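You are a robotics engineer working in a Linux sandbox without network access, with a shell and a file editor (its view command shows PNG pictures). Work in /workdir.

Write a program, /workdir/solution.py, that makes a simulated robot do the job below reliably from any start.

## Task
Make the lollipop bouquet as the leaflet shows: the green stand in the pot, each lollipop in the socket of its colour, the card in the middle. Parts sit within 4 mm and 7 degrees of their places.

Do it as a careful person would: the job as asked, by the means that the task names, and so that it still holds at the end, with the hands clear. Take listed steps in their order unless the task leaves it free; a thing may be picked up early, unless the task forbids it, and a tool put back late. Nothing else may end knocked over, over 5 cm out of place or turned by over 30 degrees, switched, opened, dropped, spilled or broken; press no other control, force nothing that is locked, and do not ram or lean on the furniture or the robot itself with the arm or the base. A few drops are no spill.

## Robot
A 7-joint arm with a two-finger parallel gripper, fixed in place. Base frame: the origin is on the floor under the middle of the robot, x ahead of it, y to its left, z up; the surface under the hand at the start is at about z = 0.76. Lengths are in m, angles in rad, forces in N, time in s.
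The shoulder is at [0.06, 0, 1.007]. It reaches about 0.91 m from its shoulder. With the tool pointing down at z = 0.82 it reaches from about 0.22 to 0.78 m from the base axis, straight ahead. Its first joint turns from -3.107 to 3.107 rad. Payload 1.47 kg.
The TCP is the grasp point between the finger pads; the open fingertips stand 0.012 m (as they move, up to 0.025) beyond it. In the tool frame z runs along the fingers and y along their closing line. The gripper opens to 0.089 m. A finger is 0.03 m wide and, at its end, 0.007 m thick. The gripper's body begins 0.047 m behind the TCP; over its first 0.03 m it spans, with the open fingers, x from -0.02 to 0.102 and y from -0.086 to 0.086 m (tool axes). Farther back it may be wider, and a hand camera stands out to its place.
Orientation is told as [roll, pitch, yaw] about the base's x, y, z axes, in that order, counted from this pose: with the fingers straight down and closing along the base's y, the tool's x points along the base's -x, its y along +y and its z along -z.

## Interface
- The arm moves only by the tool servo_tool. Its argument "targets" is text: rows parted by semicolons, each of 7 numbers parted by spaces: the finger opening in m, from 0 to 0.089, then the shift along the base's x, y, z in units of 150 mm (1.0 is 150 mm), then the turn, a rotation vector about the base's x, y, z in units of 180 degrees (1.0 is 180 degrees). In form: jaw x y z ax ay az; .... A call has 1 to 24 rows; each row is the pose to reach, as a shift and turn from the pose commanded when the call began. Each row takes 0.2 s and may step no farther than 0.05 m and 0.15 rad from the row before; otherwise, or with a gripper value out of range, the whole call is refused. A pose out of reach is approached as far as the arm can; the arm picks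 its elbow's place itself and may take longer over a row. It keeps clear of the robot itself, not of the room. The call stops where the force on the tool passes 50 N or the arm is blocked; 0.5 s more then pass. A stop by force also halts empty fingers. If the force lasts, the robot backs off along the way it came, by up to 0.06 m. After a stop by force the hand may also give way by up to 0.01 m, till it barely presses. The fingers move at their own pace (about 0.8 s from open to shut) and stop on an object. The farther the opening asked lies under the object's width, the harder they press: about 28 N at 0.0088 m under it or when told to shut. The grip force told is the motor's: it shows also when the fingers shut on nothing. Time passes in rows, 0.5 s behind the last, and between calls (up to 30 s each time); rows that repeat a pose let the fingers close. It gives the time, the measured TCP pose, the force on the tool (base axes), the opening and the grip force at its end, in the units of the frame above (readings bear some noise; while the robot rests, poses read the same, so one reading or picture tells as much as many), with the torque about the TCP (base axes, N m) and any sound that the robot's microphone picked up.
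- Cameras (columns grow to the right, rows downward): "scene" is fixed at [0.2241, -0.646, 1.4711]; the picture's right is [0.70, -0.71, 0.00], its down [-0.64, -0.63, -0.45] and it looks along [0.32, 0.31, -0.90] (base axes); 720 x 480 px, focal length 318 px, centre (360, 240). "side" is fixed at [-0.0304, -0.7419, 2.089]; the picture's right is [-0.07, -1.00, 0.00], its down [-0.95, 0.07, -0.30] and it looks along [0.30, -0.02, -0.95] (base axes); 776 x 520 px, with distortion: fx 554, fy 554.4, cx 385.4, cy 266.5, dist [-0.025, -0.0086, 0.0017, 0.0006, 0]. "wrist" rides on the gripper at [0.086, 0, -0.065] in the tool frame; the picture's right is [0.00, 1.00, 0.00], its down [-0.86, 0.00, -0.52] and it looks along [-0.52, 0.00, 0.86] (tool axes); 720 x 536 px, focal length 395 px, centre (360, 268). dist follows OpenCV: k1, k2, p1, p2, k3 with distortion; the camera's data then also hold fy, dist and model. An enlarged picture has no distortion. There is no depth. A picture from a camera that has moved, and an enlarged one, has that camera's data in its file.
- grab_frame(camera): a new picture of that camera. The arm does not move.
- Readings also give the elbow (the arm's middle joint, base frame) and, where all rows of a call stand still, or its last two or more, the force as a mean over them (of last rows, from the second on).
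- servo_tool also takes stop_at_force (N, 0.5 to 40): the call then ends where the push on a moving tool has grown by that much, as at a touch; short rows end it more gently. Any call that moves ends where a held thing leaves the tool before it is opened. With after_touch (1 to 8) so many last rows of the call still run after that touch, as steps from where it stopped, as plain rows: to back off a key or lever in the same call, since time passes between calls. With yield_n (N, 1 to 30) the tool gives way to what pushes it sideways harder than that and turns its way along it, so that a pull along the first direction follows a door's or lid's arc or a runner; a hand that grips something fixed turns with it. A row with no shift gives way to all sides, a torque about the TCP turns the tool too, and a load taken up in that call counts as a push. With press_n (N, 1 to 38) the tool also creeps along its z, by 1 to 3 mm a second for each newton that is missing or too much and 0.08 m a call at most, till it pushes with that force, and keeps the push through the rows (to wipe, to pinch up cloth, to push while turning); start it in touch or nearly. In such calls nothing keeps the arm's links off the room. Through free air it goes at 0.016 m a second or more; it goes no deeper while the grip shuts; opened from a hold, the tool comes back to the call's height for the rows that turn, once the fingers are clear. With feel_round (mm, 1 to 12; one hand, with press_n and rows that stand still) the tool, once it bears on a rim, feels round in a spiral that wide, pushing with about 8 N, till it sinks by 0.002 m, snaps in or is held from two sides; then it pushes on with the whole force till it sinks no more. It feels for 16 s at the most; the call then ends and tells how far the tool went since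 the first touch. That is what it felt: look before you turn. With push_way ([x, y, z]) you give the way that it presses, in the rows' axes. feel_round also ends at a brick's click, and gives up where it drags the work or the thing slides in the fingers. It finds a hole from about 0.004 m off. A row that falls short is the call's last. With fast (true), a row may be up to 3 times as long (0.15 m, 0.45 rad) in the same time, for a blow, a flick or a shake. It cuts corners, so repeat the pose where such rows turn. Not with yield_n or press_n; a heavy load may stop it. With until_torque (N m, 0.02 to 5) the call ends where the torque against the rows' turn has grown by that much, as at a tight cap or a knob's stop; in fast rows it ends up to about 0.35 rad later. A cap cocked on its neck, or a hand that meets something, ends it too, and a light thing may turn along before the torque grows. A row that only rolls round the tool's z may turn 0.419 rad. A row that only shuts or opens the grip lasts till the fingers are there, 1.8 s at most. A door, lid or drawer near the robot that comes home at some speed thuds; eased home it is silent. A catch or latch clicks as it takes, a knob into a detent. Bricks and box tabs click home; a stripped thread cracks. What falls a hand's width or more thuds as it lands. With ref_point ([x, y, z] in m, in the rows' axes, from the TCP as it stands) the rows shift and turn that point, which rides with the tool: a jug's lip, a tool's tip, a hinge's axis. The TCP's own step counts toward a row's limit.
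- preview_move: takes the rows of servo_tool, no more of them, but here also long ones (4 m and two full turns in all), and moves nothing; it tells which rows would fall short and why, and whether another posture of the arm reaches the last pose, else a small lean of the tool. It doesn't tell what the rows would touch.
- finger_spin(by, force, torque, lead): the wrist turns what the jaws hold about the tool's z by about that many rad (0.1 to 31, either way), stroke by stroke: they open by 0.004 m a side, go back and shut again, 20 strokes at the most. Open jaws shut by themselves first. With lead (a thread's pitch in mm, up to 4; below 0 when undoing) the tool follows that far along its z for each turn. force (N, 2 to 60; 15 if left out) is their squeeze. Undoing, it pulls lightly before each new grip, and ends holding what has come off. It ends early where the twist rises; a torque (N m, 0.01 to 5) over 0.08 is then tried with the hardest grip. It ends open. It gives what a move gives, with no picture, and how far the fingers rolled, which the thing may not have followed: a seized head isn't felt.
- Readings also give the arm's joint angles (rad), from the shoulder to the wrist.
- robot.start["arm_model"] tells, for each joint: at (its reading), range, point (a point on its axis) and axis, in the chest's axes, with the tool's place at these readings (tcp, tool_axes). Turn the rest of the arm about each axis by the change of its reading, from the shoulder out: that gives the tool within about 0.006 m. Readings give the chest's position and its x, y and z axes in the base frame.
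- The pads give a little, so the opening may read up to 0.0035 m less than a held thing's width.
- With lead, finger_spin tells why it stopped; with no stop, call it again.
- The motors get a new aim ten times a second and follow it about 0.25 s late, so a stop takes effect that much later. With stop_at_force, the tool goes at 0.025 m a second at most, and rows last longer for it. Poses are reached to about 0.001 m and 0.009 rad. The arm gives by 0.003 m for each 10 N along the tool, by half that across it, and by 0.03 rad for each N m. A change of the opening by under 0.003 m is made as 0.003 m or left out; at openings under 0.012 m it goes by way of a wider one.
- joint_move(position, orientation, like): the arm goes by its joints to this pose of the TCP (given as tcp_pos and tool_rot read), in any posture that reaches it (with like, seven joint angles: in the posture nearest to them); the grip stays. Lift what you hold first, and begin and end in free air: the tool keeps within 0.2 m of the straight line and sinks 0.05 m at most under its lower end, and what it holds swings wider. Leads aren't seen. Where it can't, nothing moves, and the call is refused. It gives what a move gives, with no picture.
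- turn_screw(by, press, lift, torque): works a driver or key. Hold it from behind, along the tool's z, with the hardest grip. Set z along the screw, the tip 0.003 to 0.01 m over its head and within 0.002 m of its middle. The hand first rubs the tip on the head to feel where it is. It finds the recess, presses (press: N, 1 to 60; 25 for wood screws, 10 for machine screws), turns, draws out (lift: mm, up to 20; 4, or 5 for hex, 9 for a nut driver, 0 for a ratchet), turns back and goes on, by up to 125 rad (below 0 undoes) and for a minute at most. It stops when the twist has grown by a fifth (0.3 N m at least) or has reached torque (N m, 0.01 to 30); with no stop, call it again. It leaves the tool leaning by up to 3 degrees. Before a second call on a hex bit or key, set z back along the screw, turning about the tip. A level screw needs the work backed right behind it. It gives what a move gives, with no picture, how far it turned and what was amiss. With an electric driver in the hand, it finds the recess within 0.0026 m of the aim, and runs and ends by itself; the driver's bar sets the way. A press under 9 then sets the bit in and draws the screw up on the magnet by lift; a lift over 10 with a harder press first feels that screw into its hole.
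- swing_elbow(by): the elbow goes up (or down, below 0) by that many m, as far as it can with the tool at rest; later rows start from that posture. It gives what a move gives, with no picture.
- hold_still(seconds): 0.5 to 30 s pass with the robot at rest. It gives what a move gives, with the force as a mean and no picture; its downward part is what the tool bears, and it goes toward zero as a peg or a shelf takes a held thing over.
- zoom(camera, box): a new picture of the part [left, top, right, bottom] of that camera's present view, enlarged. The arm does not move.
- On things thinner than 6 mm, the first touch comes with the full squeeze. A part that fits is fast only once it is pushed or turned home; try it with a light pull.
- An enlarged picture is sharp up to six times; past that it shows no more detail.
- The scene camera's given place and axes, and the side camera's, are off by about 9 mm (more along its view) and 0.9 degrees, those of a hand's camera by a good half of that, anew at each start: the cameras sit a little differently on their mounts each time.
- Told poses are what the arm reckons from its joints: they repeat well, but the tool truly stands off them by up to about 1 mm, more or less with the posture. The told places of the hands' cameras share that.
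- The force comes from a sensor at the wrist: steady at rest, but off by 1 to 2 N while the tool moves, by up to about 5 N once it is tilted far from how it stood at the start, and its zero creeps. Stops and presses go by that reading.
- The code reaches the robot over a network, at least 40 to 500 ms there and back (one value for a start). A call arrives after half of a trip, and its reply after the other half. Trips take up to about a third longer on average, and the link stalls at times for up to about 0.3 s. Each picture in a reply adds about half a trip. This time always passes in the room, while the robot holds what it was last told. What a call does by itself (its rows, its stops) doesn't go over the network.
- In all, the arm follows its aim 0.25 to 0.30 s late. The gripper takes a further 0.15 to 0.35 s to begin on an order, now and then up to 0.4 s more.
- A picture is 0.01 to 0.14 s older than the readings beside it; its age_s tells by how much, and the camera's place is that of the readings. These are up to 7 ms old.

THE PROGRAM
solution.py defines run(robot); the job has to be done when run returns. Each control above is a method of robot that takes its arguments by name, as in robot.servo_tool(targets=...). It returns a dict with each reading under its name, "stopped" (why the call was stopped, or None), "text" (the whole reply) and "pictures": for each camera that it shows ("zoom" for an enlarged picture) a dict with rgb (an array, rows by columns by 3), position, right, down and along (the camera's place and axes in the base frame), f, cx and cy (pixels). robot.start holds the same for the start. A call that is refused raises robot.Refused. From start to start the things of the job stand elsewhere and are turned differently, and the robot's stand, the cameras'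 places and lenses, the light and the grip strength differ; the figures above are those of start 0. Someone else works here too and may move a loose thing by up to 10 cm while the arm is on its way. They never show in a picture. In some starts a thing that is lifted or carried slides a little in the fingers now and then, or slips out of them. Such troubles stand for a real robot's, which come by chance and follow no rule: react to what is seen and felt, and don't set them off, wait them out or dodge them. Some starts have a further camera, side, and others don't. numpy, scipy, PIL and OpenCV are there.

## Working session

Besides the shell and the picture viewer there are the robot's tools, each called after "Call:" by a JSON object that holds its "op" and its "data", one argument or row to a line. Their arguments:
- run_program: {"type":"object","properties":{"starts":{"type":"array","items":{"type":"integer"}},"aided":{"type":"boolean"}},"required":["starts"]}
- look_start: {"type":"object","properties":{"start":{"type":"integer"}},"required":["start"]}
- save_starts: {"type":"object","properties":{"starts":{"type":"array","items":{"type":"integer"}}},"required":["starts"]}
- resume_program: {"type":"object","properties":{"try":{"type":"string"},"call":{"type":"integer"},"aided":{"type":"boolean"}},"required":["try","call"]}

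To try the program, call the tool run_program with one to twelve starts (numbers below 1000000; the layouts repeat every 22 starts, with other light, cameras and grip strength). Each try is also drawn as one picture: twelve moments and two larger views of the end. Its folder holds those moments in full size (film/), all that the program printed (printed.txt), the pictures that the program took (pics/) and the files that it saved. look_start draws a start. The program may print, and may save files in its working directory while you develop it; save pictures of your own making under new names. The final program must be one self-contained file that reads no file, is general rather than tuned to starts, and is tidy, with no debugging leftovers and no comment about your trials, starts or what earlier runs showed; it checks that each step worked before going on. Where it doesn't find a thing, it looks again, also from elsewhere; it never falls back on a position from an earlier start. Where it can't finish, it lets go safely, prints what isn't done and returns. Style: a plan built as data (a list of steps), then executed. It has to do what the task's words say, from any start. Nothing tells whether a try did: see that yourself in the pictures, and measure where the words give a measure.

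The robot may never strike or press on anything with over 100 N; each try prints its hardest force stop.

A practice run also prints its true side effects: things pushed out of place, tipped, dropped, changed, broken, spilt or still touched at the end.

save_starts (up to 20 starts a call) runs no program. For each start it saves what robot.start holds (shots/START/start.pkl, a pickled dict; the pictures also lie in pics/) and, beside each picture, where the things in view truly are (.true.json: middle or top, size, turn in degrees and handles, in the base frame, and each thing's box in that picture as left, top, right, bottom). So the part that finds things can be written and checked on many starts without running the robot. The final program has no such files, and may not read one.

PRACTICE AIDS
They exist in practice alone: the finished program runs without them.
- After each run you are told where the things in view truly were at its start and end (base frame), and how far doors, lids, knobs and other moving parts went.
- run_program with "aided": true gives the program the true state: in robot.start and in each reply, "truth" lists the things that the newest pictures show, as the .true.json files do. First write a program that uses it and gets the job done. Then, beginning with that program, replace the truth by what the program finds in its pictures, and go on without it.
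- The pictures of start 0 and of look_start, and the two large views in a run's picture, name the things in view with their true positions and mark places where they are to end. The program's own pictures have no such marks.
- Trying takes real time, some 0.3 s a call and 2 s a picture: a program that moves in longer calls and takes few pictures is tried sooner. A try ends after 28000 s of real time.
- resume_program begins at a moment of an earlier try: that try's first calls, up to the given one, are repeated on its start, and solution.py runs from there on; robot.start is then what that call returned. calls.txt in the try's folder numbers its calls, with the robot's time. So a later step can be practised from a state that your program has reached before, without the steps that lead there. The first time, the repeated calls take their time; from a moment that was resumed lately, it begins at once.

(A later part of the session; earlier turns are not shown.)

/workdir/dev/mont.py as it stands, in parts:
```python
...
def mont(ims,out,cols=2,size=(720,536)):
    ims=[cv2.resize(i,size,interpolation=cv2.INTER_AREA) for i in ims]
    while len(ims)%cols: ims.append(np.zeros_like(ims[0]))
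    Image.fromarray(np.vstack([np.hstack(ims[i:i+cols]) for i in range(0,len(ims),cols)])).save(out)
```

```bash
cd /workdir; ls -la . src dev runs shots | head -100; wc -l src/*.py dev/*.py
```

```text
.:
total 48
drwxr-xr-x  8 agent agent  4096 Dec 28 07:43 .
drwxr-xr-x 22 root  root   4096 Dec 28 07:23 ..
drwxr-xr-x  2 agent agent  4096 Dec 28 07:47 dev
drwxr-xr-x  2 agent agent  4096 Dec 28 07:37 pics
drwxr-xr-x  8 agent agent  4096 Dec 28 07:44 runs
drwxr-xr-x 14 agent agent  4096 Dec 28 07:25 shots
-rw-r--r--  1 agent agent 15153 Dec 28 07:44 solution.py
drwxr-xr-x  2 agent agent  4096 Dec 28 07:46 src
drwxr-xr-x  3 agent agent  4096 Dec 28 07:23 start0

dev:
total 68
drwxr-xr-x 2 agent agent 4096 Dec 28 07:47 .
drwxr-xr-x 8 agent agent 4096 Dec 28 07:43 ..
-rw-r--r-- 1 agent agent 1065 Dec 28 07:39 b1.py
-rw-r--r-- 1 agent agent 1874 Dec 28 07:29 base.py
-rw-r--r-- 1 agent agent 2647 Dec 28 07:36 g1.py
-rw-r--r-- 1 agent agent 2763 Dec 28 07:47 g1b.py
-rw-r--r-- 1 agent agent 3171 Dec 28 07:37 g2.py
-rw-r--r-- 1 agent agent 2767 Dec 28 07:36 geo.py
-rw-r--r-- 1 agent agent 1422 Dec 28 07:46 h1.py
-rw-r--r-- 1 agent agent 1666 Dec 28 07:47 h2.py
-rw-r--r-- 1 agent agent  911 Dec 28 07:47 h3.py
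-rw-r--r-- 1 agent agent  245 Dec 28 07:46 lib.py
-rw-r--r-- 1 agent agent  328 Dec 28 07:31 mont.py
-rw-r--r-- 1 agent agent 1154 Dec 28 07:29 p1.py
-rw-r--r-- 1 agent agent 1999 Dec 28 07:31 p2.py
-rw-r--r-- 1 agent agent  914 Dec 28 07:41 p3.py
-rw-r--r-- 1 agent agent 1714 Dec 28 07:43 p4.py

runs:
total 32
drwxr-xr-x 8 agent agent 4096 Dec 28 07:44 .
drwxr-xr-x 8 agent agent 4096 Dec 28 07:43 ..
drwxr-xr-x 3 agent agent 4096 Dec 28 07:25 002_start1
drwxr-xr-x 4 agent agent 4096 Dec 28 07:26 003_start0
drwxr-xr-x 4 agent agent 4096 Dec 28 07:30 004_start0
drwxr-xr-x 4 agent agent 4096 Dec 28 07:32 005_start0
drwxr-xr-x 4 agent agent 4096 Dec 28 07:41 006_start0
drwxr-xr-x 4 agent agent 4096 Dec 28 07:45 007_start0

shots:
total 56
drwxr-xr-x 14 agent agent 4096 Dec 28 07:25 .
drwxr-xr-x  8 agent agent 4096 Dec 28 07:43 ..
drwxr-xr-x  3 agent agent 4096 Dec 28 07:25 0
drwxr-xr-x  3 agent agent 4096 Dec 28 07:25 1
drwxr-xr-x  3 agent agent 4096 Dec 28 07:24 10
drwxr-xr-x  3 agent agent 4096 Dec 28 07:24 11
drwxr-xr-x  3 agent agent 4096 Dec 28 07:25 2
drwxr-xr-x  3 agent agent 4096 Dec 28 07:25 3
drwxr-xr-x  3 agent agent 4096 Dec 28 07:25 4
drwxr-xr-x  3 agent agent 4096 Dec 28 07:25 5
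drwxr-xr-x  3 agent agent 4096 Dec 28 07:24 6
drwxr-xr-x  3 agent agent 4096 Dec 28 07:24 7
drwxr-xr-x  3 agent agent 4096 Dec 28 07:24 8
drwxr-xr-x  3 agent agent 4096 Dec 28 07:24 9

src:
total 32
drwxr-xr-x 2 agent agent 4096 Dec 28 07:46 .
drwxr-xr-x 8 agent agent 4096 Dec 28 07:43 ..
-rw-r--r-- 1 agent agent  297 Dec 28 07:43 m0_head.py
-rw-r--r-- 1 agent agent 5966 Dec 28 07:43 m1_geom.py
-rw-r--r-- 1 agent agent 1689 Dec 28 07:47 m2_parts.py
-rw-r--r-- 1 agent agent 5302 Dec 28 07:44 m3_kin.py
   10 src/m0_head.py
  182 src/m1_geom.py
   38 src/m2_parts.py
   96 src/m3_kin.py
   23 dev/b1.py
   38 dev/base.py
   46 dev/g1.py
   48 dev/g1b.py
   49 dev/g2.py
   55 dev/geo.py
   27 dev/h1.py
   29 dev/h2.py
   14 dev/h3.py
    5 dev/lib.py
    6 dev/mont.py
   21 dev/p1.py
   33 dev/p2.py
   17 dev/p3.py
   28 dev/p4.py
  765 total
```

```bash
cd /workdir; cat src/m0_head.py src/m1_geom.py src/m2_parts.py src/m3_kin.py
```

```text
"""Builds the lollipop bouquet."""
import itertools
from collections import namedtuple
from functools import cached_property, lru_cache

import cv2
import numpy as np
from scipy.ndimage import gaussian_filter1d
from scipy.optimize import least_squares
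from scipy.spatial.transform import Rotation


# ---------------------------------------------------------------- geometry

X, Y, Z = np.eye(3)


def norm(v):
    return np.linalg.norm(v, axis=-1)


def unit(v):
    v = np.asarray(v, float)
    return v / np.maximum(norm(v), 1e-12)[..., None]


def spin(vector):
    return Rotation.from_rotvec(vector).as_matrix()


def turn_between(start, end):
    """The rotation vector that takes one rotation matrix to another."""
    return Rotation.from_matrix(end @ np.swapaxes(start, -1, -2)).as_rotvec()


def angle(a, b):
    return np.arccos(np.clip(unit(a) @ unit(b), -1, 1))


def heading(azimuth, elevation=0.0):
    azimuth, elevation = np.broadcast_arrays(azimuth, elevation)
    flat = np.cos(elevation)
    return np.stack([flat * np.cos(azimuth), flat * np.sin(azimuth), np.sin(elevation)], -1)


def frame(place=(0, 0, 0), axes=np.eye(3)):
    pose = np.eye(4)
    pose[:3, :3], pose[:3, 3] = axes, place
    return pose


def upright(place, yaw):
    return frame(place, spin(yaw * Z))


def yaw_of(pose):
    return np.arctan2(pose[1, 0], pose[0, 0])


def along(place, z, x=(0.31, 0.83, 0.46)):
    """A frame with the given z axis and its x axis as near to x as can be."""
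    z = unit(z)
    y = unit(np.cross(z, x))
    return frame(place, np.array([np.cross(y, z), y, z]).T)


def shifted(pose, shift):
    pose = np.array(pose)
    pose[..., :3, 3] += shift
    return pose


def turned(pose, vector, centre):
    """The pose after a rotation about a point."""
    axes = spin(vector)
    return frame(centre - axes @ centre, axes) @ pose


def inverse(pose):
    return frame(-pose[:3, 3] @ pose[:3, :3], pose[:3, :3].T)


def put(pose, points):
    """Points from the frame (or from each of many frames) into its parent frame."""
    points = np.asarray(points, float)
    if pose.ndim == 2:
        return points @ pose[:3, :3].T + pose[:3, 3]
    return points @ np.swapaxes(pose[..., :3, :3], -1, -2) + pose[..., None, :3, 3]


def local(pose, points):
    return (points - pose[:3, 3]) @ pose[:3, :3]


def grid(*axes):
    return np.stack(np.meshgrid(*axes, indexing="ij"), -1).reshape(-1, len(axes))


def span(low, high, step):
    return np.linspace(low, high, int(np.ceil((high - low) / step - 1e-9)) + 1)


class Solid:
    """A box, a cylinder (about its z) or a ball, given by its pose and half sizes."""

    def __init__(self, kind, pose, half):
        self.kind, self.pose, self.half = kind, pose, np.array(half, float)

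    def at(self, pose):
        return Solid(self.kind, pose @ self.pose, self.half)

    def gap(self, points):
        """Signed distance of the points."""
        p = local(self.pose, points)
        if self.kind == "ball":
            return norm(p) - self.half[0]
        if self.kind == "cylinder":
            over = [np.hypot(p[..., 0], p[..., 1]) - self.half[0], np.abs(p[..., 2]) - self.half[2]]
        else:
            over = [np.abs(p[..., k]) - self.half[k] for k in range(3)]
        outside = np.sqrt(sum(np.maximum(d, 0) ** 2 for d in over))
        return outside + np.minimum(np.maximum.reduce(over), 0)

    def line_gap(self, starts, ends):
        """The least signed distance along each segment."""
        low, high = np.zeros(len(starts)), np.ones(len(starts))
        for _ in range(12):
            middle = (low + high) / 2
            gaps = self.gap(starts + (middle + [[-1e-4], [1e-4]])[..., None] * (ends - starts))
            rising = gaps[1] > gaps[0]
            low, high = np.where(rising, low, middle), np.where(rising, middle, high)
        return gaps.min(0)

    def beads(self, step):
        """Rows of (x, y, z, radius): small balls that trace the solid's surface."""
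        hx, hy, hz = self.half
        if self.kind == "ball":
            points, radius = np.zeros((1, 3)), hx
        elif self.kind == "cylinder" and hz > hx:
            points, radius = np.outer(span(hx - hz, hz - hx, step), Z), hx
        elif self.kind == "cylinder":
            rings = grid(span(0, 2 * np.pi, step / hx), [hx - hz, hx / 2, 0])
            points, radius = heading(rings[:, 0]) * rings[:, 1:], hz
        else:
            points, radius = grid(*(span(-h, h, step) for h in self.half)), 0.0
            points = points[(np.abs(points) > self.half - 1e-9).any(1)]
        return np.c_[put(self.pose, points), np.full(len(points), radius)]


def box(xs, ys, zs):
    ends = np.sort(np.array([xs, ys, zs], float))
    return Solid("box", frame(ends.mean(1)), (ends[:, 1] - ends[:, 0]) / 2)


def cylinder(a, b, radius):
    a, b = np.asarray(a, float), np.asarray(b, float)
    return Solid("cylinder", along((a + b) / 2, b - a), [radius, radius, norm(b - a) / 2])


def ball(centre, radius):
    return Solid("ball", frame(centre), [radius] * 3)


def beads_of(solids, step=0.005):
    return np.vstack([solid.beads(step) for solid in solids])


def clearance(poses, beads, solids, enough=0.05):
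    """For each pose, how far the beads that ride on it stay from the solids (enough at most)."""
    poses = np.asarray(poses).reshape(-1, 4, 4)
    least = np.full(len(poses), enough)
    middle = beads[:, :3].mean(0)
    reach = (norm(beads[:, :3] - middle) + beads[:, 3]).max()
    middles, points = put(poses, middle[None])[:, 0], put(poses, beads[:, :3])
    for solid in solids:
        near = solid.gap(middles) - reach < least
        if near.any():
            least[near] = np.minimum(least[near], (solid.gap(points[near]) - beads[:, 3]).min(1))
    return least


def hidden(eye, points, solids, margin):
    """Which points have their line of sight pass within the margin of a solid."""
    starts = points + 0.002 * unit(eye - points)
    middle = points.mean(0)
    spread = norm(points - middle).max()
    result = np.zeros(len(points), bool)
    sight = np.linspace(middle, eye, 24)
    for solid in solids:
        if solid.gap(sight).min() < spread + norm(sight[1] - sight[0]):
            result |= solid.line_gap(starts, eye) < margin
    return result


# ---------------------------------------------------------------- the hand

CAMERA_AT = np.array([0.086, 0.0, -0.065])
CAMERA_LOOKS = unit([-0.516, 0.0, 0.856])
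WIDE_OPEN = 0.0885


def fingertip(opening):
    """How far the fingertips stand beyond the TCP; the fingers swing on 55 mm links."""
    return np.sqrt(0.055 ** 2 - (opening / 2 - 0.009) ** 2) - 0.030


def finger_solids(opening):
    y, z = opening / 2, fingertip(opening)
    solids = []
    for side in (1, -1):
        solids += [box((-0.0158, 0.0158), (side * y, side * (y + 0.007)), (z - 0.040, z)),
                   box((-0.009, 0.009), (side * y, side * (y + 0.0135)), (z - 0.040, z - 0.006)),
                   box((-0.016, 0.016), (side * y, side * (y + 0.019)), (z - 0.055, z - 0.038)),
                   box((-0.012, 0.012), (side * y, side * (y + 0.035)), (z - 0.066, z - 0.050)),
                   box((-0.010, 0.010), (side * y, side * (0.061 + 0.64 * y)), (-0.090, z - 0.060))]
    return solids


@lru_cache(None)
def hand_beads(opening):
    """Beads on the fingers and beads on the rest of the hand, in the tool frame."""
    body = [box((-0.021, 0.021), (-0.050, 0.050), (-0.075, -0.047)),
            box((-0.038, 0.038), (-0.050, 0.050), (-0.150, -0.075)),
            box((-0.053, -0.030), (-0.022, 0.022), (-0.112, -0.066)),
            box((0.066, 0.112), (-0.016, 0.016), (-0.095, -0.047)),
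            cylinder((0.03, 0, -0.125), (0.09, 0, -0.08), 0.010),
            cylinder((0, -0.055, -0.165), (0, 0.055, -0.165), 0.012)]
    fingers = finger_solids(opening)
    blades = beads_of(fingers[0:2] + fingers[5:7], 0.0055)
    return blades, beads_of(fingers[2:5] + fingers[7:] + body, 0.013)


# ---------------------------------------------------------------- the arm

class Kinematics:
    """Forward and inverse kinematics for many postures at once, from the robot's own arm model."""

    def __init__(self, start):
        model = start["arm_model"]
        chest = frame(start["chest position"], np.array(start["chest axes"]).T)
        self.zero = np.array(model["at"])
        self.points = put(chest, model["point"])
        self.axes = unit(np.array(model["axis"]) @ chest[:3, :3].T)
        self.tool = chest @ along(model["tcp"], model["tool_axes"][2], model["tool_axes"][0])
        self.cross = np.array([np.cross(axis, np.eye(3)).T for axis in self.axes])
        self.shoulder = self.points[0]
        low, high = np.array(model["range"]).T
        self.low, self.high = low + 0.12, high - 0.12
        self.low[[3, 5]], self.high[[3, 5]] = (0.6, -1.2), (2.8, 2.6)
        elbow, wrist, flange = self.points[[3, 4, 6]]
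        bend = wrist + self.axes[4] * ((elbow - wrist) @ self.axes[4])
        knee = flange + self.axes[6] * ((wrist - flange) @ self.axes[6])
        self.limbs = [(3, np.c_[np.linspace(bend, wrist, 9)[:-1], np.full(8, 0.065)]),
                      (4, np.c_[wrist + np.outer([-0.04, 0, 0.04], self.axes[5]), np.full(3, 0.055)]),
                      (5, np.c_[np.linspace(knee, flange, 5), np.full(5, 0.048)])]

    def links(self, joints):
        """How each link has moved from the model's posture: (n, 7, 4, 4)."""
        change = (np.reshape(joints, (-1, 7)) - self.zero)[..., None, None]
        axes = np.eye(3) + np.sin(change) * self.cross + (1 - np.cos(change)) * (self.cross @ self.cross)
        moves = np.zeros(axes.shape[:2] + (4, 4))
        moves[..., :3, :3], moves[..., 3, 3] = axes, 1
        moves[..., :3, 3] = self.points - (axes @ self.points[..., None])[..., 0]
        for k in range(1, 7):
            moves[:, k] = moves[:, k - 1] @ moves[:, k]
        return moves

    def forward(self, joints):
        return self.links(joints)[:, 6] @ self.tool

    def rates(self, moves):
        """The tool's shift and (scaled) turn for each joint: (n, 7, 6)."""
        tools = (moves[:, 6] @ self.tool)[:, None, :3, 3]
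        axes = (moves[..., :3, :3] @ self.axes[..., None])[..., 0]
        points = (moves[..., :3, :3] @ self.points[..., None])[..., 0] + moves[..., :3, 3]
        return np.concatenate([np.cross(axes, tools - points), 0.25 * axes], -1)

    def solve(self, poses, joints, swivel=None):
        """Joint angles from the given ones on that reach the poses, and their merit (below zero: none).

        With a swivel, the spare freedom is used to bring the third joint near it and the fifth near zero."""
        poses = np.asarray(poses).reshape(-1, 4, 4)
        joints = np.array(np.broadcast_to(joints, (len(poses), 7)))
        settle = 0 if swivel is None else 18
        for count in range(settle + 13):
            moves = self.links(joints)
            tools, rates = moves[:, 6] @ self.tool, self.rates(moves)
            miss = np.c_[poses[:, :3, 3] - tools[:, :3, 3],
                         0.25 * turn_between(tools[:, :3, :3], poses[:, :3, :3])]
            normal = np.swapaxes(rates, 1, 2) @ rates + 2e-5 * np.eye(6)
            if count == settle + 12 or (count >= settle and np.abs(miss).max() < 2e-5):
                break
            wish = np.zeros_like(joints)
            if count < settle:
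                wish[:, 2], wish[:, 4] = 0.9 * (swivel - joints[:, 2]), -0.5 * joints[:, 4]
            rest = miss - (wish[:, None] @ rates)[:, 0]
            step = wish + (rates @ np.linalg.solve(normal, rest[..., None]))[..., 0]
            joints += step / np.maximum(1, np.abs(step).max(1, keepdims=True) / 0.5)
            joints[:, 3] = np.clip(joints[:, 3], 0.5, 3.1)
        if swivel is not None:
            joints[:, 6] = (joints[:, 6] + np.pi) % (2 * np.pi) - np.pi
        room = np.minimum(joints - self.low, self.high - joints).min(-1)
        ease = 12 * (np.sqrt(np.linalg.eigvalsh(normal)[:, 0]) - 0.012)
        return joints, np.where(norm(miss) < 3e-4, np.minimum(room, ease), -1.0)

    def postures(self, poses):
        """An elbow-up posture for each pose, and its merit (below zero where there is none)."""
        poses = np.asarray(poses).reshape(-1, 4, 4)
        best, merit = np.zeros((len(poses), 7)), np.full(len(poses), -1.0)
        wrists = put(poses, [[0, 0, -0.25]])[:, 0] - self.shoulder
        for swivel in (0.0, 0.8, -0.8):
            todo = np.flatnonzero((merit < 0.2) & (norm(wrists) < 0.73))
            if not len(todo):
                break
            seeds = np.tile([0, 0.3, swivel, 1.5, 0, 1.2, 0], (len(todo), 1))
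            seeds[:, 0] = np.arctan2(wrists[todo, 1], wrists[todo, 0]) - 0.7 * swivel
            seeds[:, 6] = -turn_between(self.forward(seeds)[:, :3, :3], poses[todo, :3, :3])[:, 2]
            joints, value = self.solve(poses[todo], seeds, swivel)
            value *= 0.7 if swivel else 1
            better = value > merit[todo]
            best[todo[better]], merit[todo[better]] = joints[better], value[better]
        return best, merit

    def clearance(self, joints, solids):
        moves = self.links(joints)
        return np.min([clearance(moves[:, link], beads, solids) for link, beads in self.limbs], 0)
```

```bash
cd /workdir; cat dev/base.py dev/geo.py dev/lib.py dev/mont.py dev/b1.py
```

```text
import numpy as np, cv2, pickle, time, os
from scipy.spatial.transform import Rotation as Rot
R0 = np.diag([-1.0, 1.0, -1.0])
def unit(v):
    v=np.asarray(v,float); return v/np.linalg.norm(v)
def rpy2R(r): return Rot.from_euler('xyz', r).as_matrix() @ R0
def R2rpy(R): return Rot.from_matrix(R @ R0).as_euler('xyz')
def Rz(a): return Rot.from_rotvec([0,0,a]).as_matrix()
CAM_P=np.array([0.086,0,-0.065]); CAM_A=unit([-0.516,0,0.856])
class Bot:
    def __init__(s, robot):
        s.r=robot; s.last=robot.start; s.jaw=robot.start['width']; s.log=[]
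    def pose(s): return np.array(s.last['tcp_pos']), rpy2R(s.last['tool_rot'])
    def take(s,r):
        if 'tcp_pos' in r: s.last=r
        return r
    def go(s,p,R,jaw=None,step=0.04,**kw):
        if jaw is not None: s.jaw=jaw
        s.jaw=min(s.jaw,0.089)
        while True:
            p0,Rn=s.pose(); d=np.array(p)-p0; w=Rot.from_matrix(R@Rn.T).as_rotvec()
            n=int(max(1,np.ceil(np.linalg.norm(d)/step),np.ceil(np.linalg.norm(w)/0.13)))
            m=min(n,23)
            rows=[[s.jaw,*(d*k/n/0.15),*(w*k/n/np.pi)] for k in range(1,m+1)]
            if m==n and not kw: rows.append(rows[-1])
            r=s.take(s.r.servo_tool(targets='; '.join(' '.join('%.6f'%x for x in q) for q in rows),**kw))
            if m==n or r['stopped']: return r
def look_pose(target,dist,az,el):
    """camera at azimuth az, elevation el from the target"""
    a=-np.array([np.cos(az)*np.cos(el),np.sin(az)*np.cos(el),np.sin(el)])
    right=np.array([np.sin(az),-np.cos(az),0.]); down=np.cross(a,right)
    Rc=np.array([right,down,a]).T
    Rt=np.array([[0,1,0],np.cross(CAM_A,[0,1,0]),CAM_A]).T
    R=Rc@Rt.T
    return np.array(target)-a*dist-R@CAM_P,R
def proj(pic,P):
    d=np.asarray(P)-pic['position']
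    return np.stack([d@pic['right'],d@pic['down']],-1)/(d@pic['along'])[...,None]*pic['f']+[pic['cx'],pic['cy']]
import sys; sys.path.insert(0,'/workdir/dev')
from base import *
from mont import mont
from scipy.optimize import least_squares
from scipy.ndimage import gaussian_filter1d
def rv(w): return Rot.from_rotvec(w).as_matrix()
class V:
    def __init__(s,pic):
        s.pic=pic; s.img=cv2.GaussianBlur(pic['rgb'].astype(np.float32),(0,0),0.8)
        s.R0=np.array([pic['right'],pic['down'],pic['along']]).T; u,_,vt=np.linalg.svd(s.R0); s.R0=u@vt
        s.p0=np.array(pic['position']); s.f=pic['f']; s.c=np.array([pic['cx'],pic['cy']])-0.5
        s.set(np.zeros(6))
    def set(s,h):
        s.p=s.p0+s.R0@h[:3]; s.R=s.R0@rv(h[3:])
    def proj(s,P):
        q=(P-s.p)@s.R; return q[...,:2]/q[...,2:]*s.f+s.c
def circle(c,a,r,n=24):
    a=unit(a); e=unit(np.cross(a,[0.3,0.9,0.1])); g=np.cross(a,e); t=np.arange(n)*2*np.pi/n
    d=np.outer(np.cos(t),e)+np.outer(np.sin(t),g)
    return c+r*d,np.cross(a,d)
def line(a,b,n=12):
    a=np.array(a,float); b=np.array(b,float); t=np.linspace(.06,.94,n)[:,None]
    return a+(b-a)*t,np.tile(unit(b-a),(n,1))
def square(h,z,n=12,hy=None):
    hy=hy or h
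    c=[[h,hy,z],[-h,hy,z],[-h,-hy,z],[h,-hy,z]]
    return [line(c[i],c[(i+1)%4],n) for i in range(4)]
def sides(a,b,r,eye,n=8):
    ax=unit(b-a); v=eye-a; v=v-ax*(v@ax); D=np.linalg.norm(v); v/=D; w=np.cross(ax,v)
    k=r/D
    return [line(a+o,b+o,n) for o in (r*(k*v+sg*np.sqrt(1-k*k)*w) for sg in (1,-1))]
def outline(c,r,eye,n=40):
    v=eye-c; D=np.linalg.norm(v); return circle(c+v/D*r*r/D,v,r*np.sqrt(1-r*r/D/D),n)
def measure(v,P,T,reach):
    uv=v.proj(P); t=v.proj(P+T*1e-4)-uv; t/=np.linalg.norm(t,axis=1)[:,None]; n=np.stack([t[:,1],-t[:,0]],1)
    s=np.arange(-reach-2,reach+2.01,.5)
    prof=0
    for o in (-1.5,0,1.5):
        q=(uv[:,None]+s[None,:,None]*n[:,None]+o*t[:,None]).astype(np.float32)
        prof=prof+cv2.remap(v.img,q[...,0],q[...,1],cv2.INTER_LINEAR,borderMode=cv2.BORDER_REPLICATE)/3
    g=np.linalg.norm(gaussian_filter1d(prof,1.5,axis=1,order=1),axis=2)*2
    sc=np.sqrt(g)*np.exp(-.5*(s/reach)**2); sc[:,1:-1]*=(g[:,1:-1]>=g[:,2:])&(g[:,1:-1]>=g[:,:-2]); sc[:,:4]=0; sc[:,-4:]=0
    k=np.clip(sc.argmax(1),1,len(s)-2); i=np.arange(len(k))
    a,b,c=g[i,k-1],g[i,k],g[i,k+1]
    off=s[k]+.5*.5*(a-c)/np.minimum(a-2*b+c,-1e-6)
    H,W=v.img.shape[:2]
    ok=(b>3)&(sc.max(1)>0)&(uv[:,0]>3)&(uv[:,0]<W-4)&(uv[:,1]>3)&(uv[:,1]<H-4)
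    return uv+off[:,None]*n,n,ok
def cat(parts): return np.vstack([p[0] for p in parts]),np.vstack([p[1] for p in parts])
def draw(v,P,q=None,ok=None):
    im=v.pic['rgb'].copy()
    for u in v.proj(P): cv2.circle(im,(int(u[0]*8),int(u[1]*8)),10,(255,255,255),-1,cv2.LINE_AA,3)
    if q is not None:
        for u in q[ok]: cv2.circle(im,(int(u[0]*8),int(u[1]*8)),8,(255,0,0),-1,cv2.LINE_AA,3)
    return im
import glob,pickle,time,sys,os,json
sys.path.insert(0,'/workdir/dev')
from mont import mont
for _f in sorted(glob.glob('/workdir/src/m*.py')): exec(compile(open(_f).read(),_f,'exec'))
np.set_printoptions(precision=4,suppress=True,linewidth=170)
import pickle,sys,numpy as np,cv2
from PIL import Image
def mont(ims,out,cols=2,size=(720,536)):
    ims=[cv2.resize(i,size,interpolation=cv2.INTER_AREA) for i in ims]
    while len(ims)%cols: ims.append(np.zeros_like(ims[0]))
    Image.fromarray(np.vstack([np.hstack(ims[i:i+cols]) for i in range(0,len(ims),cols)])).save(out)
from geo import *
import json
def truth(s):
    T={}
    for c in ('scene','wrist','side'):
        try:
            for t in json.load(open(f'/workdir/shots/{s}/pics/000_{c}.true.json'))['things']: T[t['name']]=t
        except FileNotFoundError: pass
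    return T
if __name__=='__main__':
  ims=[]
  for s in range(12):
    T=truth(s); d=pickle.load(open(f'/workdir/shots/{s}/start.pkl','rb'))
    c=T['round greeting card']; R=Rz(np.radians(c['yaw']))
    if 'grey work board' in T: o=np.array(T['grey work board']['centre'])
    else: o=np.array(c['centre'])-R@[.241,.0615,.103]
    print(s,'base',((np.array([.06,0,0])-o)@R)[:2].round(3),{k.split()[0]+k.split()[-1][0]:((np.array(t['centre'])-o)@R)[:2].round(3).tolist() for k,t in T.items()})
    pic=d['pictures']['scene']
    X,Y=np.meshgrid(np.arange(-.6,.45,.002),np.arange(.45,-.25,-.002))
    P=np.stack([X,Y,0*X],-1)@R.T+o; P[...,2]=.762
    uv=(proj(pic,P)-.5).astype(np.float32)
    ims.append(cv2.remap(pic['rgb'],uv[...,0],uv[...,1],cv2.INTER_LINEAR))
  mont(ims,'/workdir/pics/a.png',3,(525,350))
```

View /workdir/start0/pics/000_scene.png

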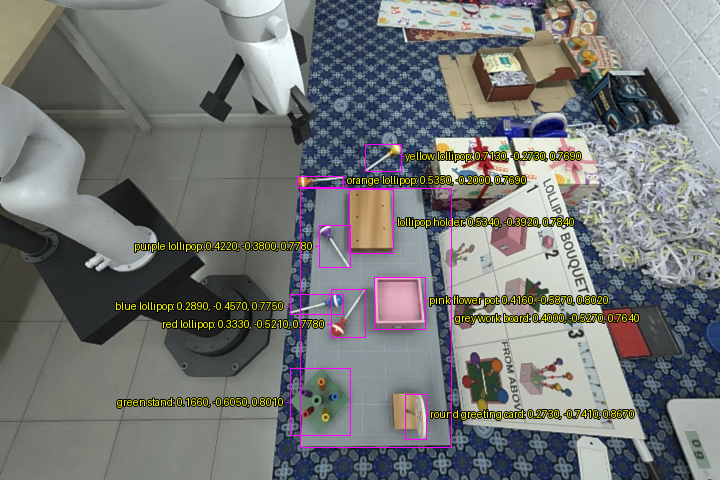

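View /workdir/start0/pics/000_wrist.png

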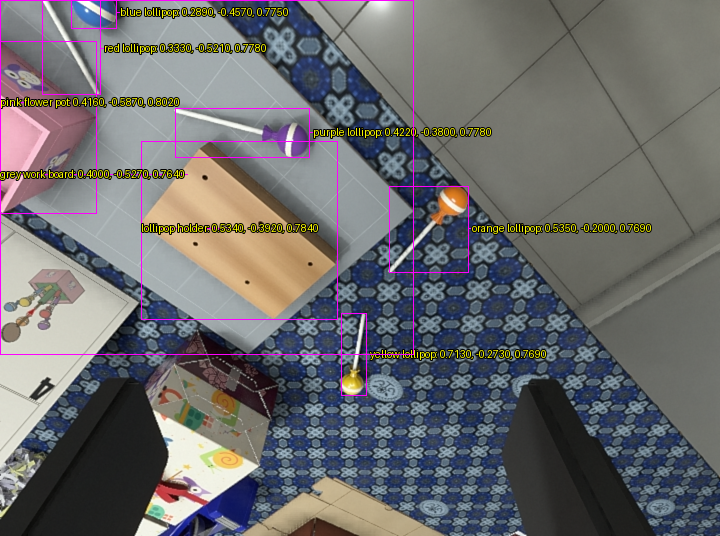

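```bash
cd /workdir; python dev/b1.py; cat shots/0/pics/000_scene.true.json | head -c 3500; ls runs/005_start0/pics runs/004_start0/pics; cat dev/h2.py dev/h3.py
```

```text
0 base [-0.132 -0.613] {'pinkp': [0.031, 0.054], 'greens': [0.221, -0.11], 'redl': [0.043, -0.052], 'yellowl': [-0.401, 0.042], 'bluel': [0.029, -0.128], 'orangel': [-0.327, -0.136], 'purplel': [-0.12, -0.088], 'roundc': [0.241, 0.062], 'lollipoph': [-0.19, -0.001], 'greyb': [0.0, 0.0]}
1 base [-0.17  -0.614] {'pinkp': [0.019, 0.002], 'greens': [0.249, -0.08], 'redl': [-0.299, -0.089], 'yellowl': [0.067, -0.103], 'bluel': [-0.096, -0.023], 'orangel': [-0.006, -0.116], 'purplel': [-0.284, 0.076], 'roundc': [0.241, 0.061]}
2 base [-0.132 -0.613] {'pinkp': [0.034, -0.031], 'greens': [0.165, -0.113], 'redl': [-0.337, 0.056], 'yellowl': [-0.092, -0.126], 'bluel': [-0.036, 0.063], 'orangel': [-0.255, 0.089], 'purplel': [-0.204, -0.091], 'roundc': [0.241, 0.062], 'greyb': [0.0, 0.0], 'lollipoph': [-0.19, -0.001]}
3 base [-0.183 -0.612] {'pinkp': [-0.033, -0.006], 'greens': [0.218, -0.076], 'redl': [-0.294, 0.1], 'yellowl': [-0.219, 0.146], 'bluel': [-0.195, 0.121], 'orangel': [-0.108, -0.118], 'purplel': [-0.237, -0.094], 'roundc': [0.241, 0.061]}
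4 base [-0.082 -0.663] {'pinkp': [0.01, -0.066], 'greens': [0.27, -0.05], 'redl': [-0.378, -0.066], 'yellowl': [-0.266, -0.088], 'bluel': [0.108, -0.018], 'orangel': [-0.203, -0.135], 'purplel': [-0.021, 0.045], 'roundc': [0.241, 0.062]}
5 base [-0.243 -0.613] {'pinkp': [0.028, -0.069], 'greens': [0.231, -0.086], 'redl': [-0.288, 0.009], 'yellowl': [-0.252, -0.108], 'bluel': [-0.266, 0.112], 'orangel': [-0.096, -0.048], 'purplel': [-0.216, 0.094], 'roundc': [0.24, 0.062], 'greyb': [0.0, 0.0], 'lollipoph': [-0.19, -0.001]}
6 base [-0.131 -0.6  ] {'pinkp': [-0.025, -0.003], 'greens': [0.208, -0.074], 'redl': [-0.034, -0.144], 'yellowl': [-0.374, 0.116], 'bluel': [-0.204, -0.081], 'orangel': [0.07, -0.014], 'purplel': [0.073, -0.088], 'roundc': [0.241, 0.062], 'greyb': [0.0, 0.0], 'lollipoph': [-0.19, 0.0], 'cardh': [0.241, 0.06]}
7 base [-0.232 -0.563] {'pinkp': [0.126, 0.049], 'greens': [0.137, -0.12], 'redl': [0.023, -0.02], 'yellowl': [-0.163, -0.141], 'bluel': [-0.217, 0.128], 'orangel': [-0.101, -0.05], 'purplel': [-0.209, -0.192], 'roundc': [0.241, 0.061]}
8 base [-0.132 -0.562] {'pinkp': [-0.017, 0.034], 'greens': [0.18, -0.049], 'redl': [-0.325, 0.095], 'yellowl': [-0.335, 0.027], 'bluel': [0.084, 0.069], 'orangel': [-0.061, -0.116], 'purplel': [-0.218, 0.108], 'roundc': [0.242, 0.062], 'cardh': [0.24, 0.061], 'greyb': [0.0, 0.0]}
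9 base [-0.198 -0.462] {'pinkp': [-0.029, -0.015], 'greens': [0.144, 0.038], 'redl': [-0.046, -0.139], 'yellowl': [-0.13, -0.081], 'bluel': [-0.173, 0.172], 'orangel': [-0.174, -0.103], 'purplel': [-0.354, 0.087], 'roundc': [0.24, 0.062], 'lollipoph': [-0.191, -0.0], 'greyb': [0.0, 0.0]}
10 base [-0.132 -0.613] {'pinkp': [0.123, 0.038], 'greens': [-0.025, -0.095], 'redl': [-0.228, 0.078], 'yellowl': [0.054, -0.073], 'bluel': [-0.254, -0.091], 'orangel': [-0.148, -0.125], 'purplel': [0.011, 0.06], 'roundc': [0.241, 0.062], 'lollipoph': [-0.19, -0.001], 'greyb': [0.0, 0.0]}
11 base [-0.082 -0.612] {'pinkp': [0.044, -0.051], 'greens': [0.265, -0.04], 'redl': [-0.186, 0.076], 'yellowl': [-0.079, 0.027], 'bluel': [-0.054, -0.067], 'orangel': [0.146, -0.083], 'purplel': [-0.228, -0.134], 'roundc': [0.241, 0.062], 'greyb': [0.0, 0.0], 'cardh': [0.24, 0.061]}
{"time_s": 0.0, "things": [{"name": "pink flower pot", "centre": [0.416, -0.587, 0.802], "size": [0.098, 0.098, 0.066], "yaw": -45.0, "tilt": 0, "foot_top_z": [0.769, 0.835], "box": [374, 277, 425, 329]}, {"name": "green stand", "centre": [0.166, -0.605, 0.801], "size": [0.085, 0.085, 0.064], "yaw": -89.0, "tilt": 0, "foot_top_z": [0.769, 0.833], "box": [290, 368, 350, 435]}, {"name": "red lollipop", "centre": [0.333, -0.521, 0.778], "size": [0.031, 0.029, 0.127], "yaw": -78.0, "tilt": 84, "foot_top_z": [0.757, 0.8], "box": [331, 289, 365, 337]}, {"name": "yellow lollipop", "centre": [0.713, -0.273, 0.769], "size": [0.031, 0.029, 0.127], "yaw": 78.0, "tilt": 84, "foot_top_z": [0.742, 0.797], "box": [365, 144, 401, 171]}, {"name": "blue lollipop", "centre": [0.289, -0.457, 0.775], "size": [0.031, 0.029, 0.127], "yaw": 57.0, "tilt": 79, "foot_top_z": [0.749, 0.801], "box": [290, 294, 343, 314]}, {"name": "orange lollipop", "centre":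 [0.535, -0.2, 0.769], "size": [0.031, 0.029, 0.127], "yaw": -118.0, "tilt": 84, "foot_top_z": [0.742, 0.797], "box": [297, 176, 343, 187]}, {"name": "purple lollipop", "centre": [0.422, -0.38, 0.778], "size": [0.031, 0.029, 0.127], "yaw": 168.0, "tilt": 84, "foot_top_z": [0.757, 0.8], "box": [319, 225, 350, 267]}, {"name": "round greeting card", "centre": [0.273, -0.741, 0.867], "size": [0.06, 0.006, 0.185], "yaw": -135.0, "tilt": 1, "foot_top_z": [0.774, 0.959], "box": [405, 394, 426, 439]}, {"name": "lollipop holder", "centre": [0.534, -0.392, 0.784], "size": [0.17, 0.104, 0.03], "yaw": -135.0, "tilt": 0, "foot_top_z": [0.769, 0.799], "box": [349, 189, 393, 253]}, {"name": "grey work board", "centre": [0.4, -0.527, 0.764], "size": [0.6, 0.29, 0.009], "yaw": -135.0, "tilt": 0, "foot_top_z": [0.76, 0.769], "box": [300, 188, 451, 447]}]}runs/004_start0/pics:
000_scene.json
000_scene.png
000_side.json
000_side.png
000_wrist.json
000_wrist.png
002_wrist.json
002_wrist.png
003_zoom.json
003_zoom.png
006_wrist.json
006_wrist.png
007_zoom.json
007_zoom.png
009_wrist.json
009_wrist.png
010_zoom.json
010_zoom.png
013_wrist.json
013_wrist.png
014_zoom.json
014_zoom.png
016_wrist.json
016_wrist.png
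017_zoom.json
017_zoom.png
020_wrist.json
020_wrist.png
021_zoom.json
021_zoom.png

runs/005_start0/pics:
000_scene.json
000_scene.png
000_side.json
000_side.png
000_wrist.json
000_wrist.png
002_wrist.json
002_wrist.png
003_zoom.json
003_zoom.png
005_wrist.json
005_wrist.png
006_zoom.json
006_zoom.png
009_wrist.json
009_wrist.png
010_zoom.json
010_zoom.png
014_wrist.json
014_wrist.png
015_zoom.json
015_zoom.png
018_wrist.json
018_wrist.png
019_zoom.json
019_zoom.png
021_wrist.json
021_wrist.png
022_zoom.json
022_zoom.png
025_wrist.json
025_wrist.png
026_zoom.json
026_zoom.png
028_wrist.json
028_wrist.png
029_zoom.json
029_zoom.png
032_wrist.json
032_wrist.png
033_zoom.json
033_zoom.png
035_wrist.json
035_wrist.png
036_zoom.json
036_zoom.png
039_wrist.json
039_wrist.png
040_zoom.json
040_zoom.png
042_wrist.json
042_wrist.png
043_zoom.json
043_zoom.png
047_wrist.json
047_wrist.png
048_zoom.json
048_zoom.png
050_wrist.json
050_wrist.png
051_zoom.json
051_zoom.png
054_wrist.json
054_wrist.png
055_zoom.json
055_zoom.png
059_wrist.json
059_wrist.png
060_zoom.json
060_zoom.png
061_zoom.json
061_zoom.png
062_zoom.json
062_zoom.png
063_zoom.json
063_zoom.png
064_zoom.json
064_zoom.png
065_zoom.json
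065_zoom.png
066_zoom.json
066_zoom.png
from geo import V,measure,cat,line,draw
from lib import *
d=pickle.load(open('/workdir/runs/007_start0/data.pkl','rb'))
S=[x for x in d if x['tag'] in('fing','fingz')]
vs=[V(x['zoom']) for x in S]
for x,v in zip(S,vs):
    T=frame(x['p'],x['R']); print(x['w'],local(T,v.p0),(T[:3,:3].T@v.R0)[:,2])
    v.p0=np.array([.086,0,-.065]); v.R0=np.array([Y,np.cross(CAMERA_LOOKS,Y),CAMERA_LOOKS]).T
H0=np.array([5.88,-2.52,9.55,7.8,4.35,-2.89])*1e-3
G=dict(hx=.015,dt=.001,hx2=.016,t=.007,dy=0.,top=-.0015)
keys=list(G)
def pts(x,i):
    g=dict(zip(keys,x[6:])); w=S[i]['w']; vs[i].set(x[:6]); y=w/2+g['dy']; z=fingertip(w); parts=[]
    for s in (1,-1):
        parts+=[line([-g['hx'],s*y,z-.028],[-g['hx'],s*y,z-.006]),line([-.01,s*y,z-g['dt']],[.01,s*y,z-g['dt']]),
          line([g['hx2'],s*(w/2+g['t']),z-(.03 if w>.08 and s<0 else .011)],[g['hx2'],s*(w/2+g['t']),z-.005],8),
          line([.016+g['top'],s*(w/2+.003),z+g['top']],[.016+g['top'],s*(w/2+.006),z+g['top']],5)]
    return cat(parts)
x=np.r_[H0,list(G.values())]
for reach in (8,5,3,2,2):
    M=[measure(v,*pts(x,i),reach) for i,v in enumerate(vs)]
    def f(x):
        r=[]
        for i,v in enumerate(vs):
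            P=pts(x,i)[0]; q,n,ok=M[i]; r.append(((v.proj(P)-q)*n).sum(1)[ok])
        return np.concatenate(r+[(x[:3]-H0[:3])/.002,(x[3:6]-H0[3:])/.0005,[(x[6]-.015)/.0001,(x[7]-.001)/.0003]])
    o=least_squares(f,x,loss='soft_l1',f_scale=.4,x_scale=1e-3,max_nfev=15); x=o.x
print((x[:6]*1000).round(2),{k:round(float(v)*1000,2) for k,v in zip(keys,x[6:])},np.median(np.abs(o.fun)))
mont([draw(v,pts(x,i)[0],M[i][0],M[i][2]) for i,v in enumerate(vs)][1::2],'/workdir/pics/b.png',2,(600,446))
from lib import *
from base import rpy2R
A=[];B=[]
for run in ('004','005','007'):
  for x in pickle.load(open(f'/workdir/runs/{run}_start0/data.pkl','rb')):
    pic=x.get('pic') or (x['zoom'] if x['tag']=='fing' else None)
    if pic is None: continue
    T=frame(x['p'],x['R']); Rc=np.array([pic['right'],pic['down'],pic['along']]).T
    e=pic['position']-put(T,CAMERA_AT)
    print(x['tag'],(e*1000).round(1),(e@x['R']*1000).round(1),(1000*turn_between(np.array([Y,np.cross(CAMERA_LOOKS,Y),CAMERA_LOOKS]).T,x['R'].T@Rc)).round(1))
for s in range(12):
    d=pickle.load(open(f'/workdir/shots/{s}/start.pkl','rb')); pic=d['pictures']['wrist']
    T=frame(d['tcp_pos'],rpy2R(d['tool_rot'])); Rc=np.array([pic['right'],pic['down'],pic['along']]).T
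    print(s,(1000*(local(T,pic['position'])-CAMERA_AT)).round(1),(1000*turn_between(np.array([Y,np.cross(CAMERA_LOOKS,Y),CAMERA_LOOKS]).T,T[:3,:3].T@Rc)).round(1))
```

```bash
cd /workdir; cat > /tmp/v.py <<'E'
import sys; sys.path.insert(0,'/workdir/dev')
from lib import *
d=pickle.load(open('/workdir/runs/005_start0/data.pkl','rb'))
print([(i,x['tag']) for i,x in enumerate(d)])
d4=pickle.load(open('/workdir/runs/004_start0/data.pkl','rb'))
print([(i,x['tag']) for i,x in enumerate(d4)])
ims=[d4[0]['zoom']['rgb'],d4[2]['zoom']['rgb']]+[x['zoom']['rgb'] for x in d if x['tag'] in('lolli','pot','card')][::2]
mont(ims[:9],'/workdir/pics/b.png',3,(540,402))
E
python /tmp/v.py
```

```text
[(0, 'grip'), (1, 'grip'), (2, 'grip'), (3, 'lolli'), (4, 'lolli'), (5, 'lolli'), (6, 'lolli'), (7, 'pot'), (8, 'pot'), (9, 'pot'), (10, 'pot'), (11, 'pot'), (12, 'card'), (13, 'card'), (14, 'card'), (15, 'leaf'), (16, 'leaf'), (17, 'leaf'), (18, 'leaf'), (19, 'leaf'), (20, 'leaf'), (21, 'leaf')]
[(0, 'stand'), (1, 'stand'), (2, 'stand'), (3, 'stand'), (4, 'stand'), (5, 'stand')]
```

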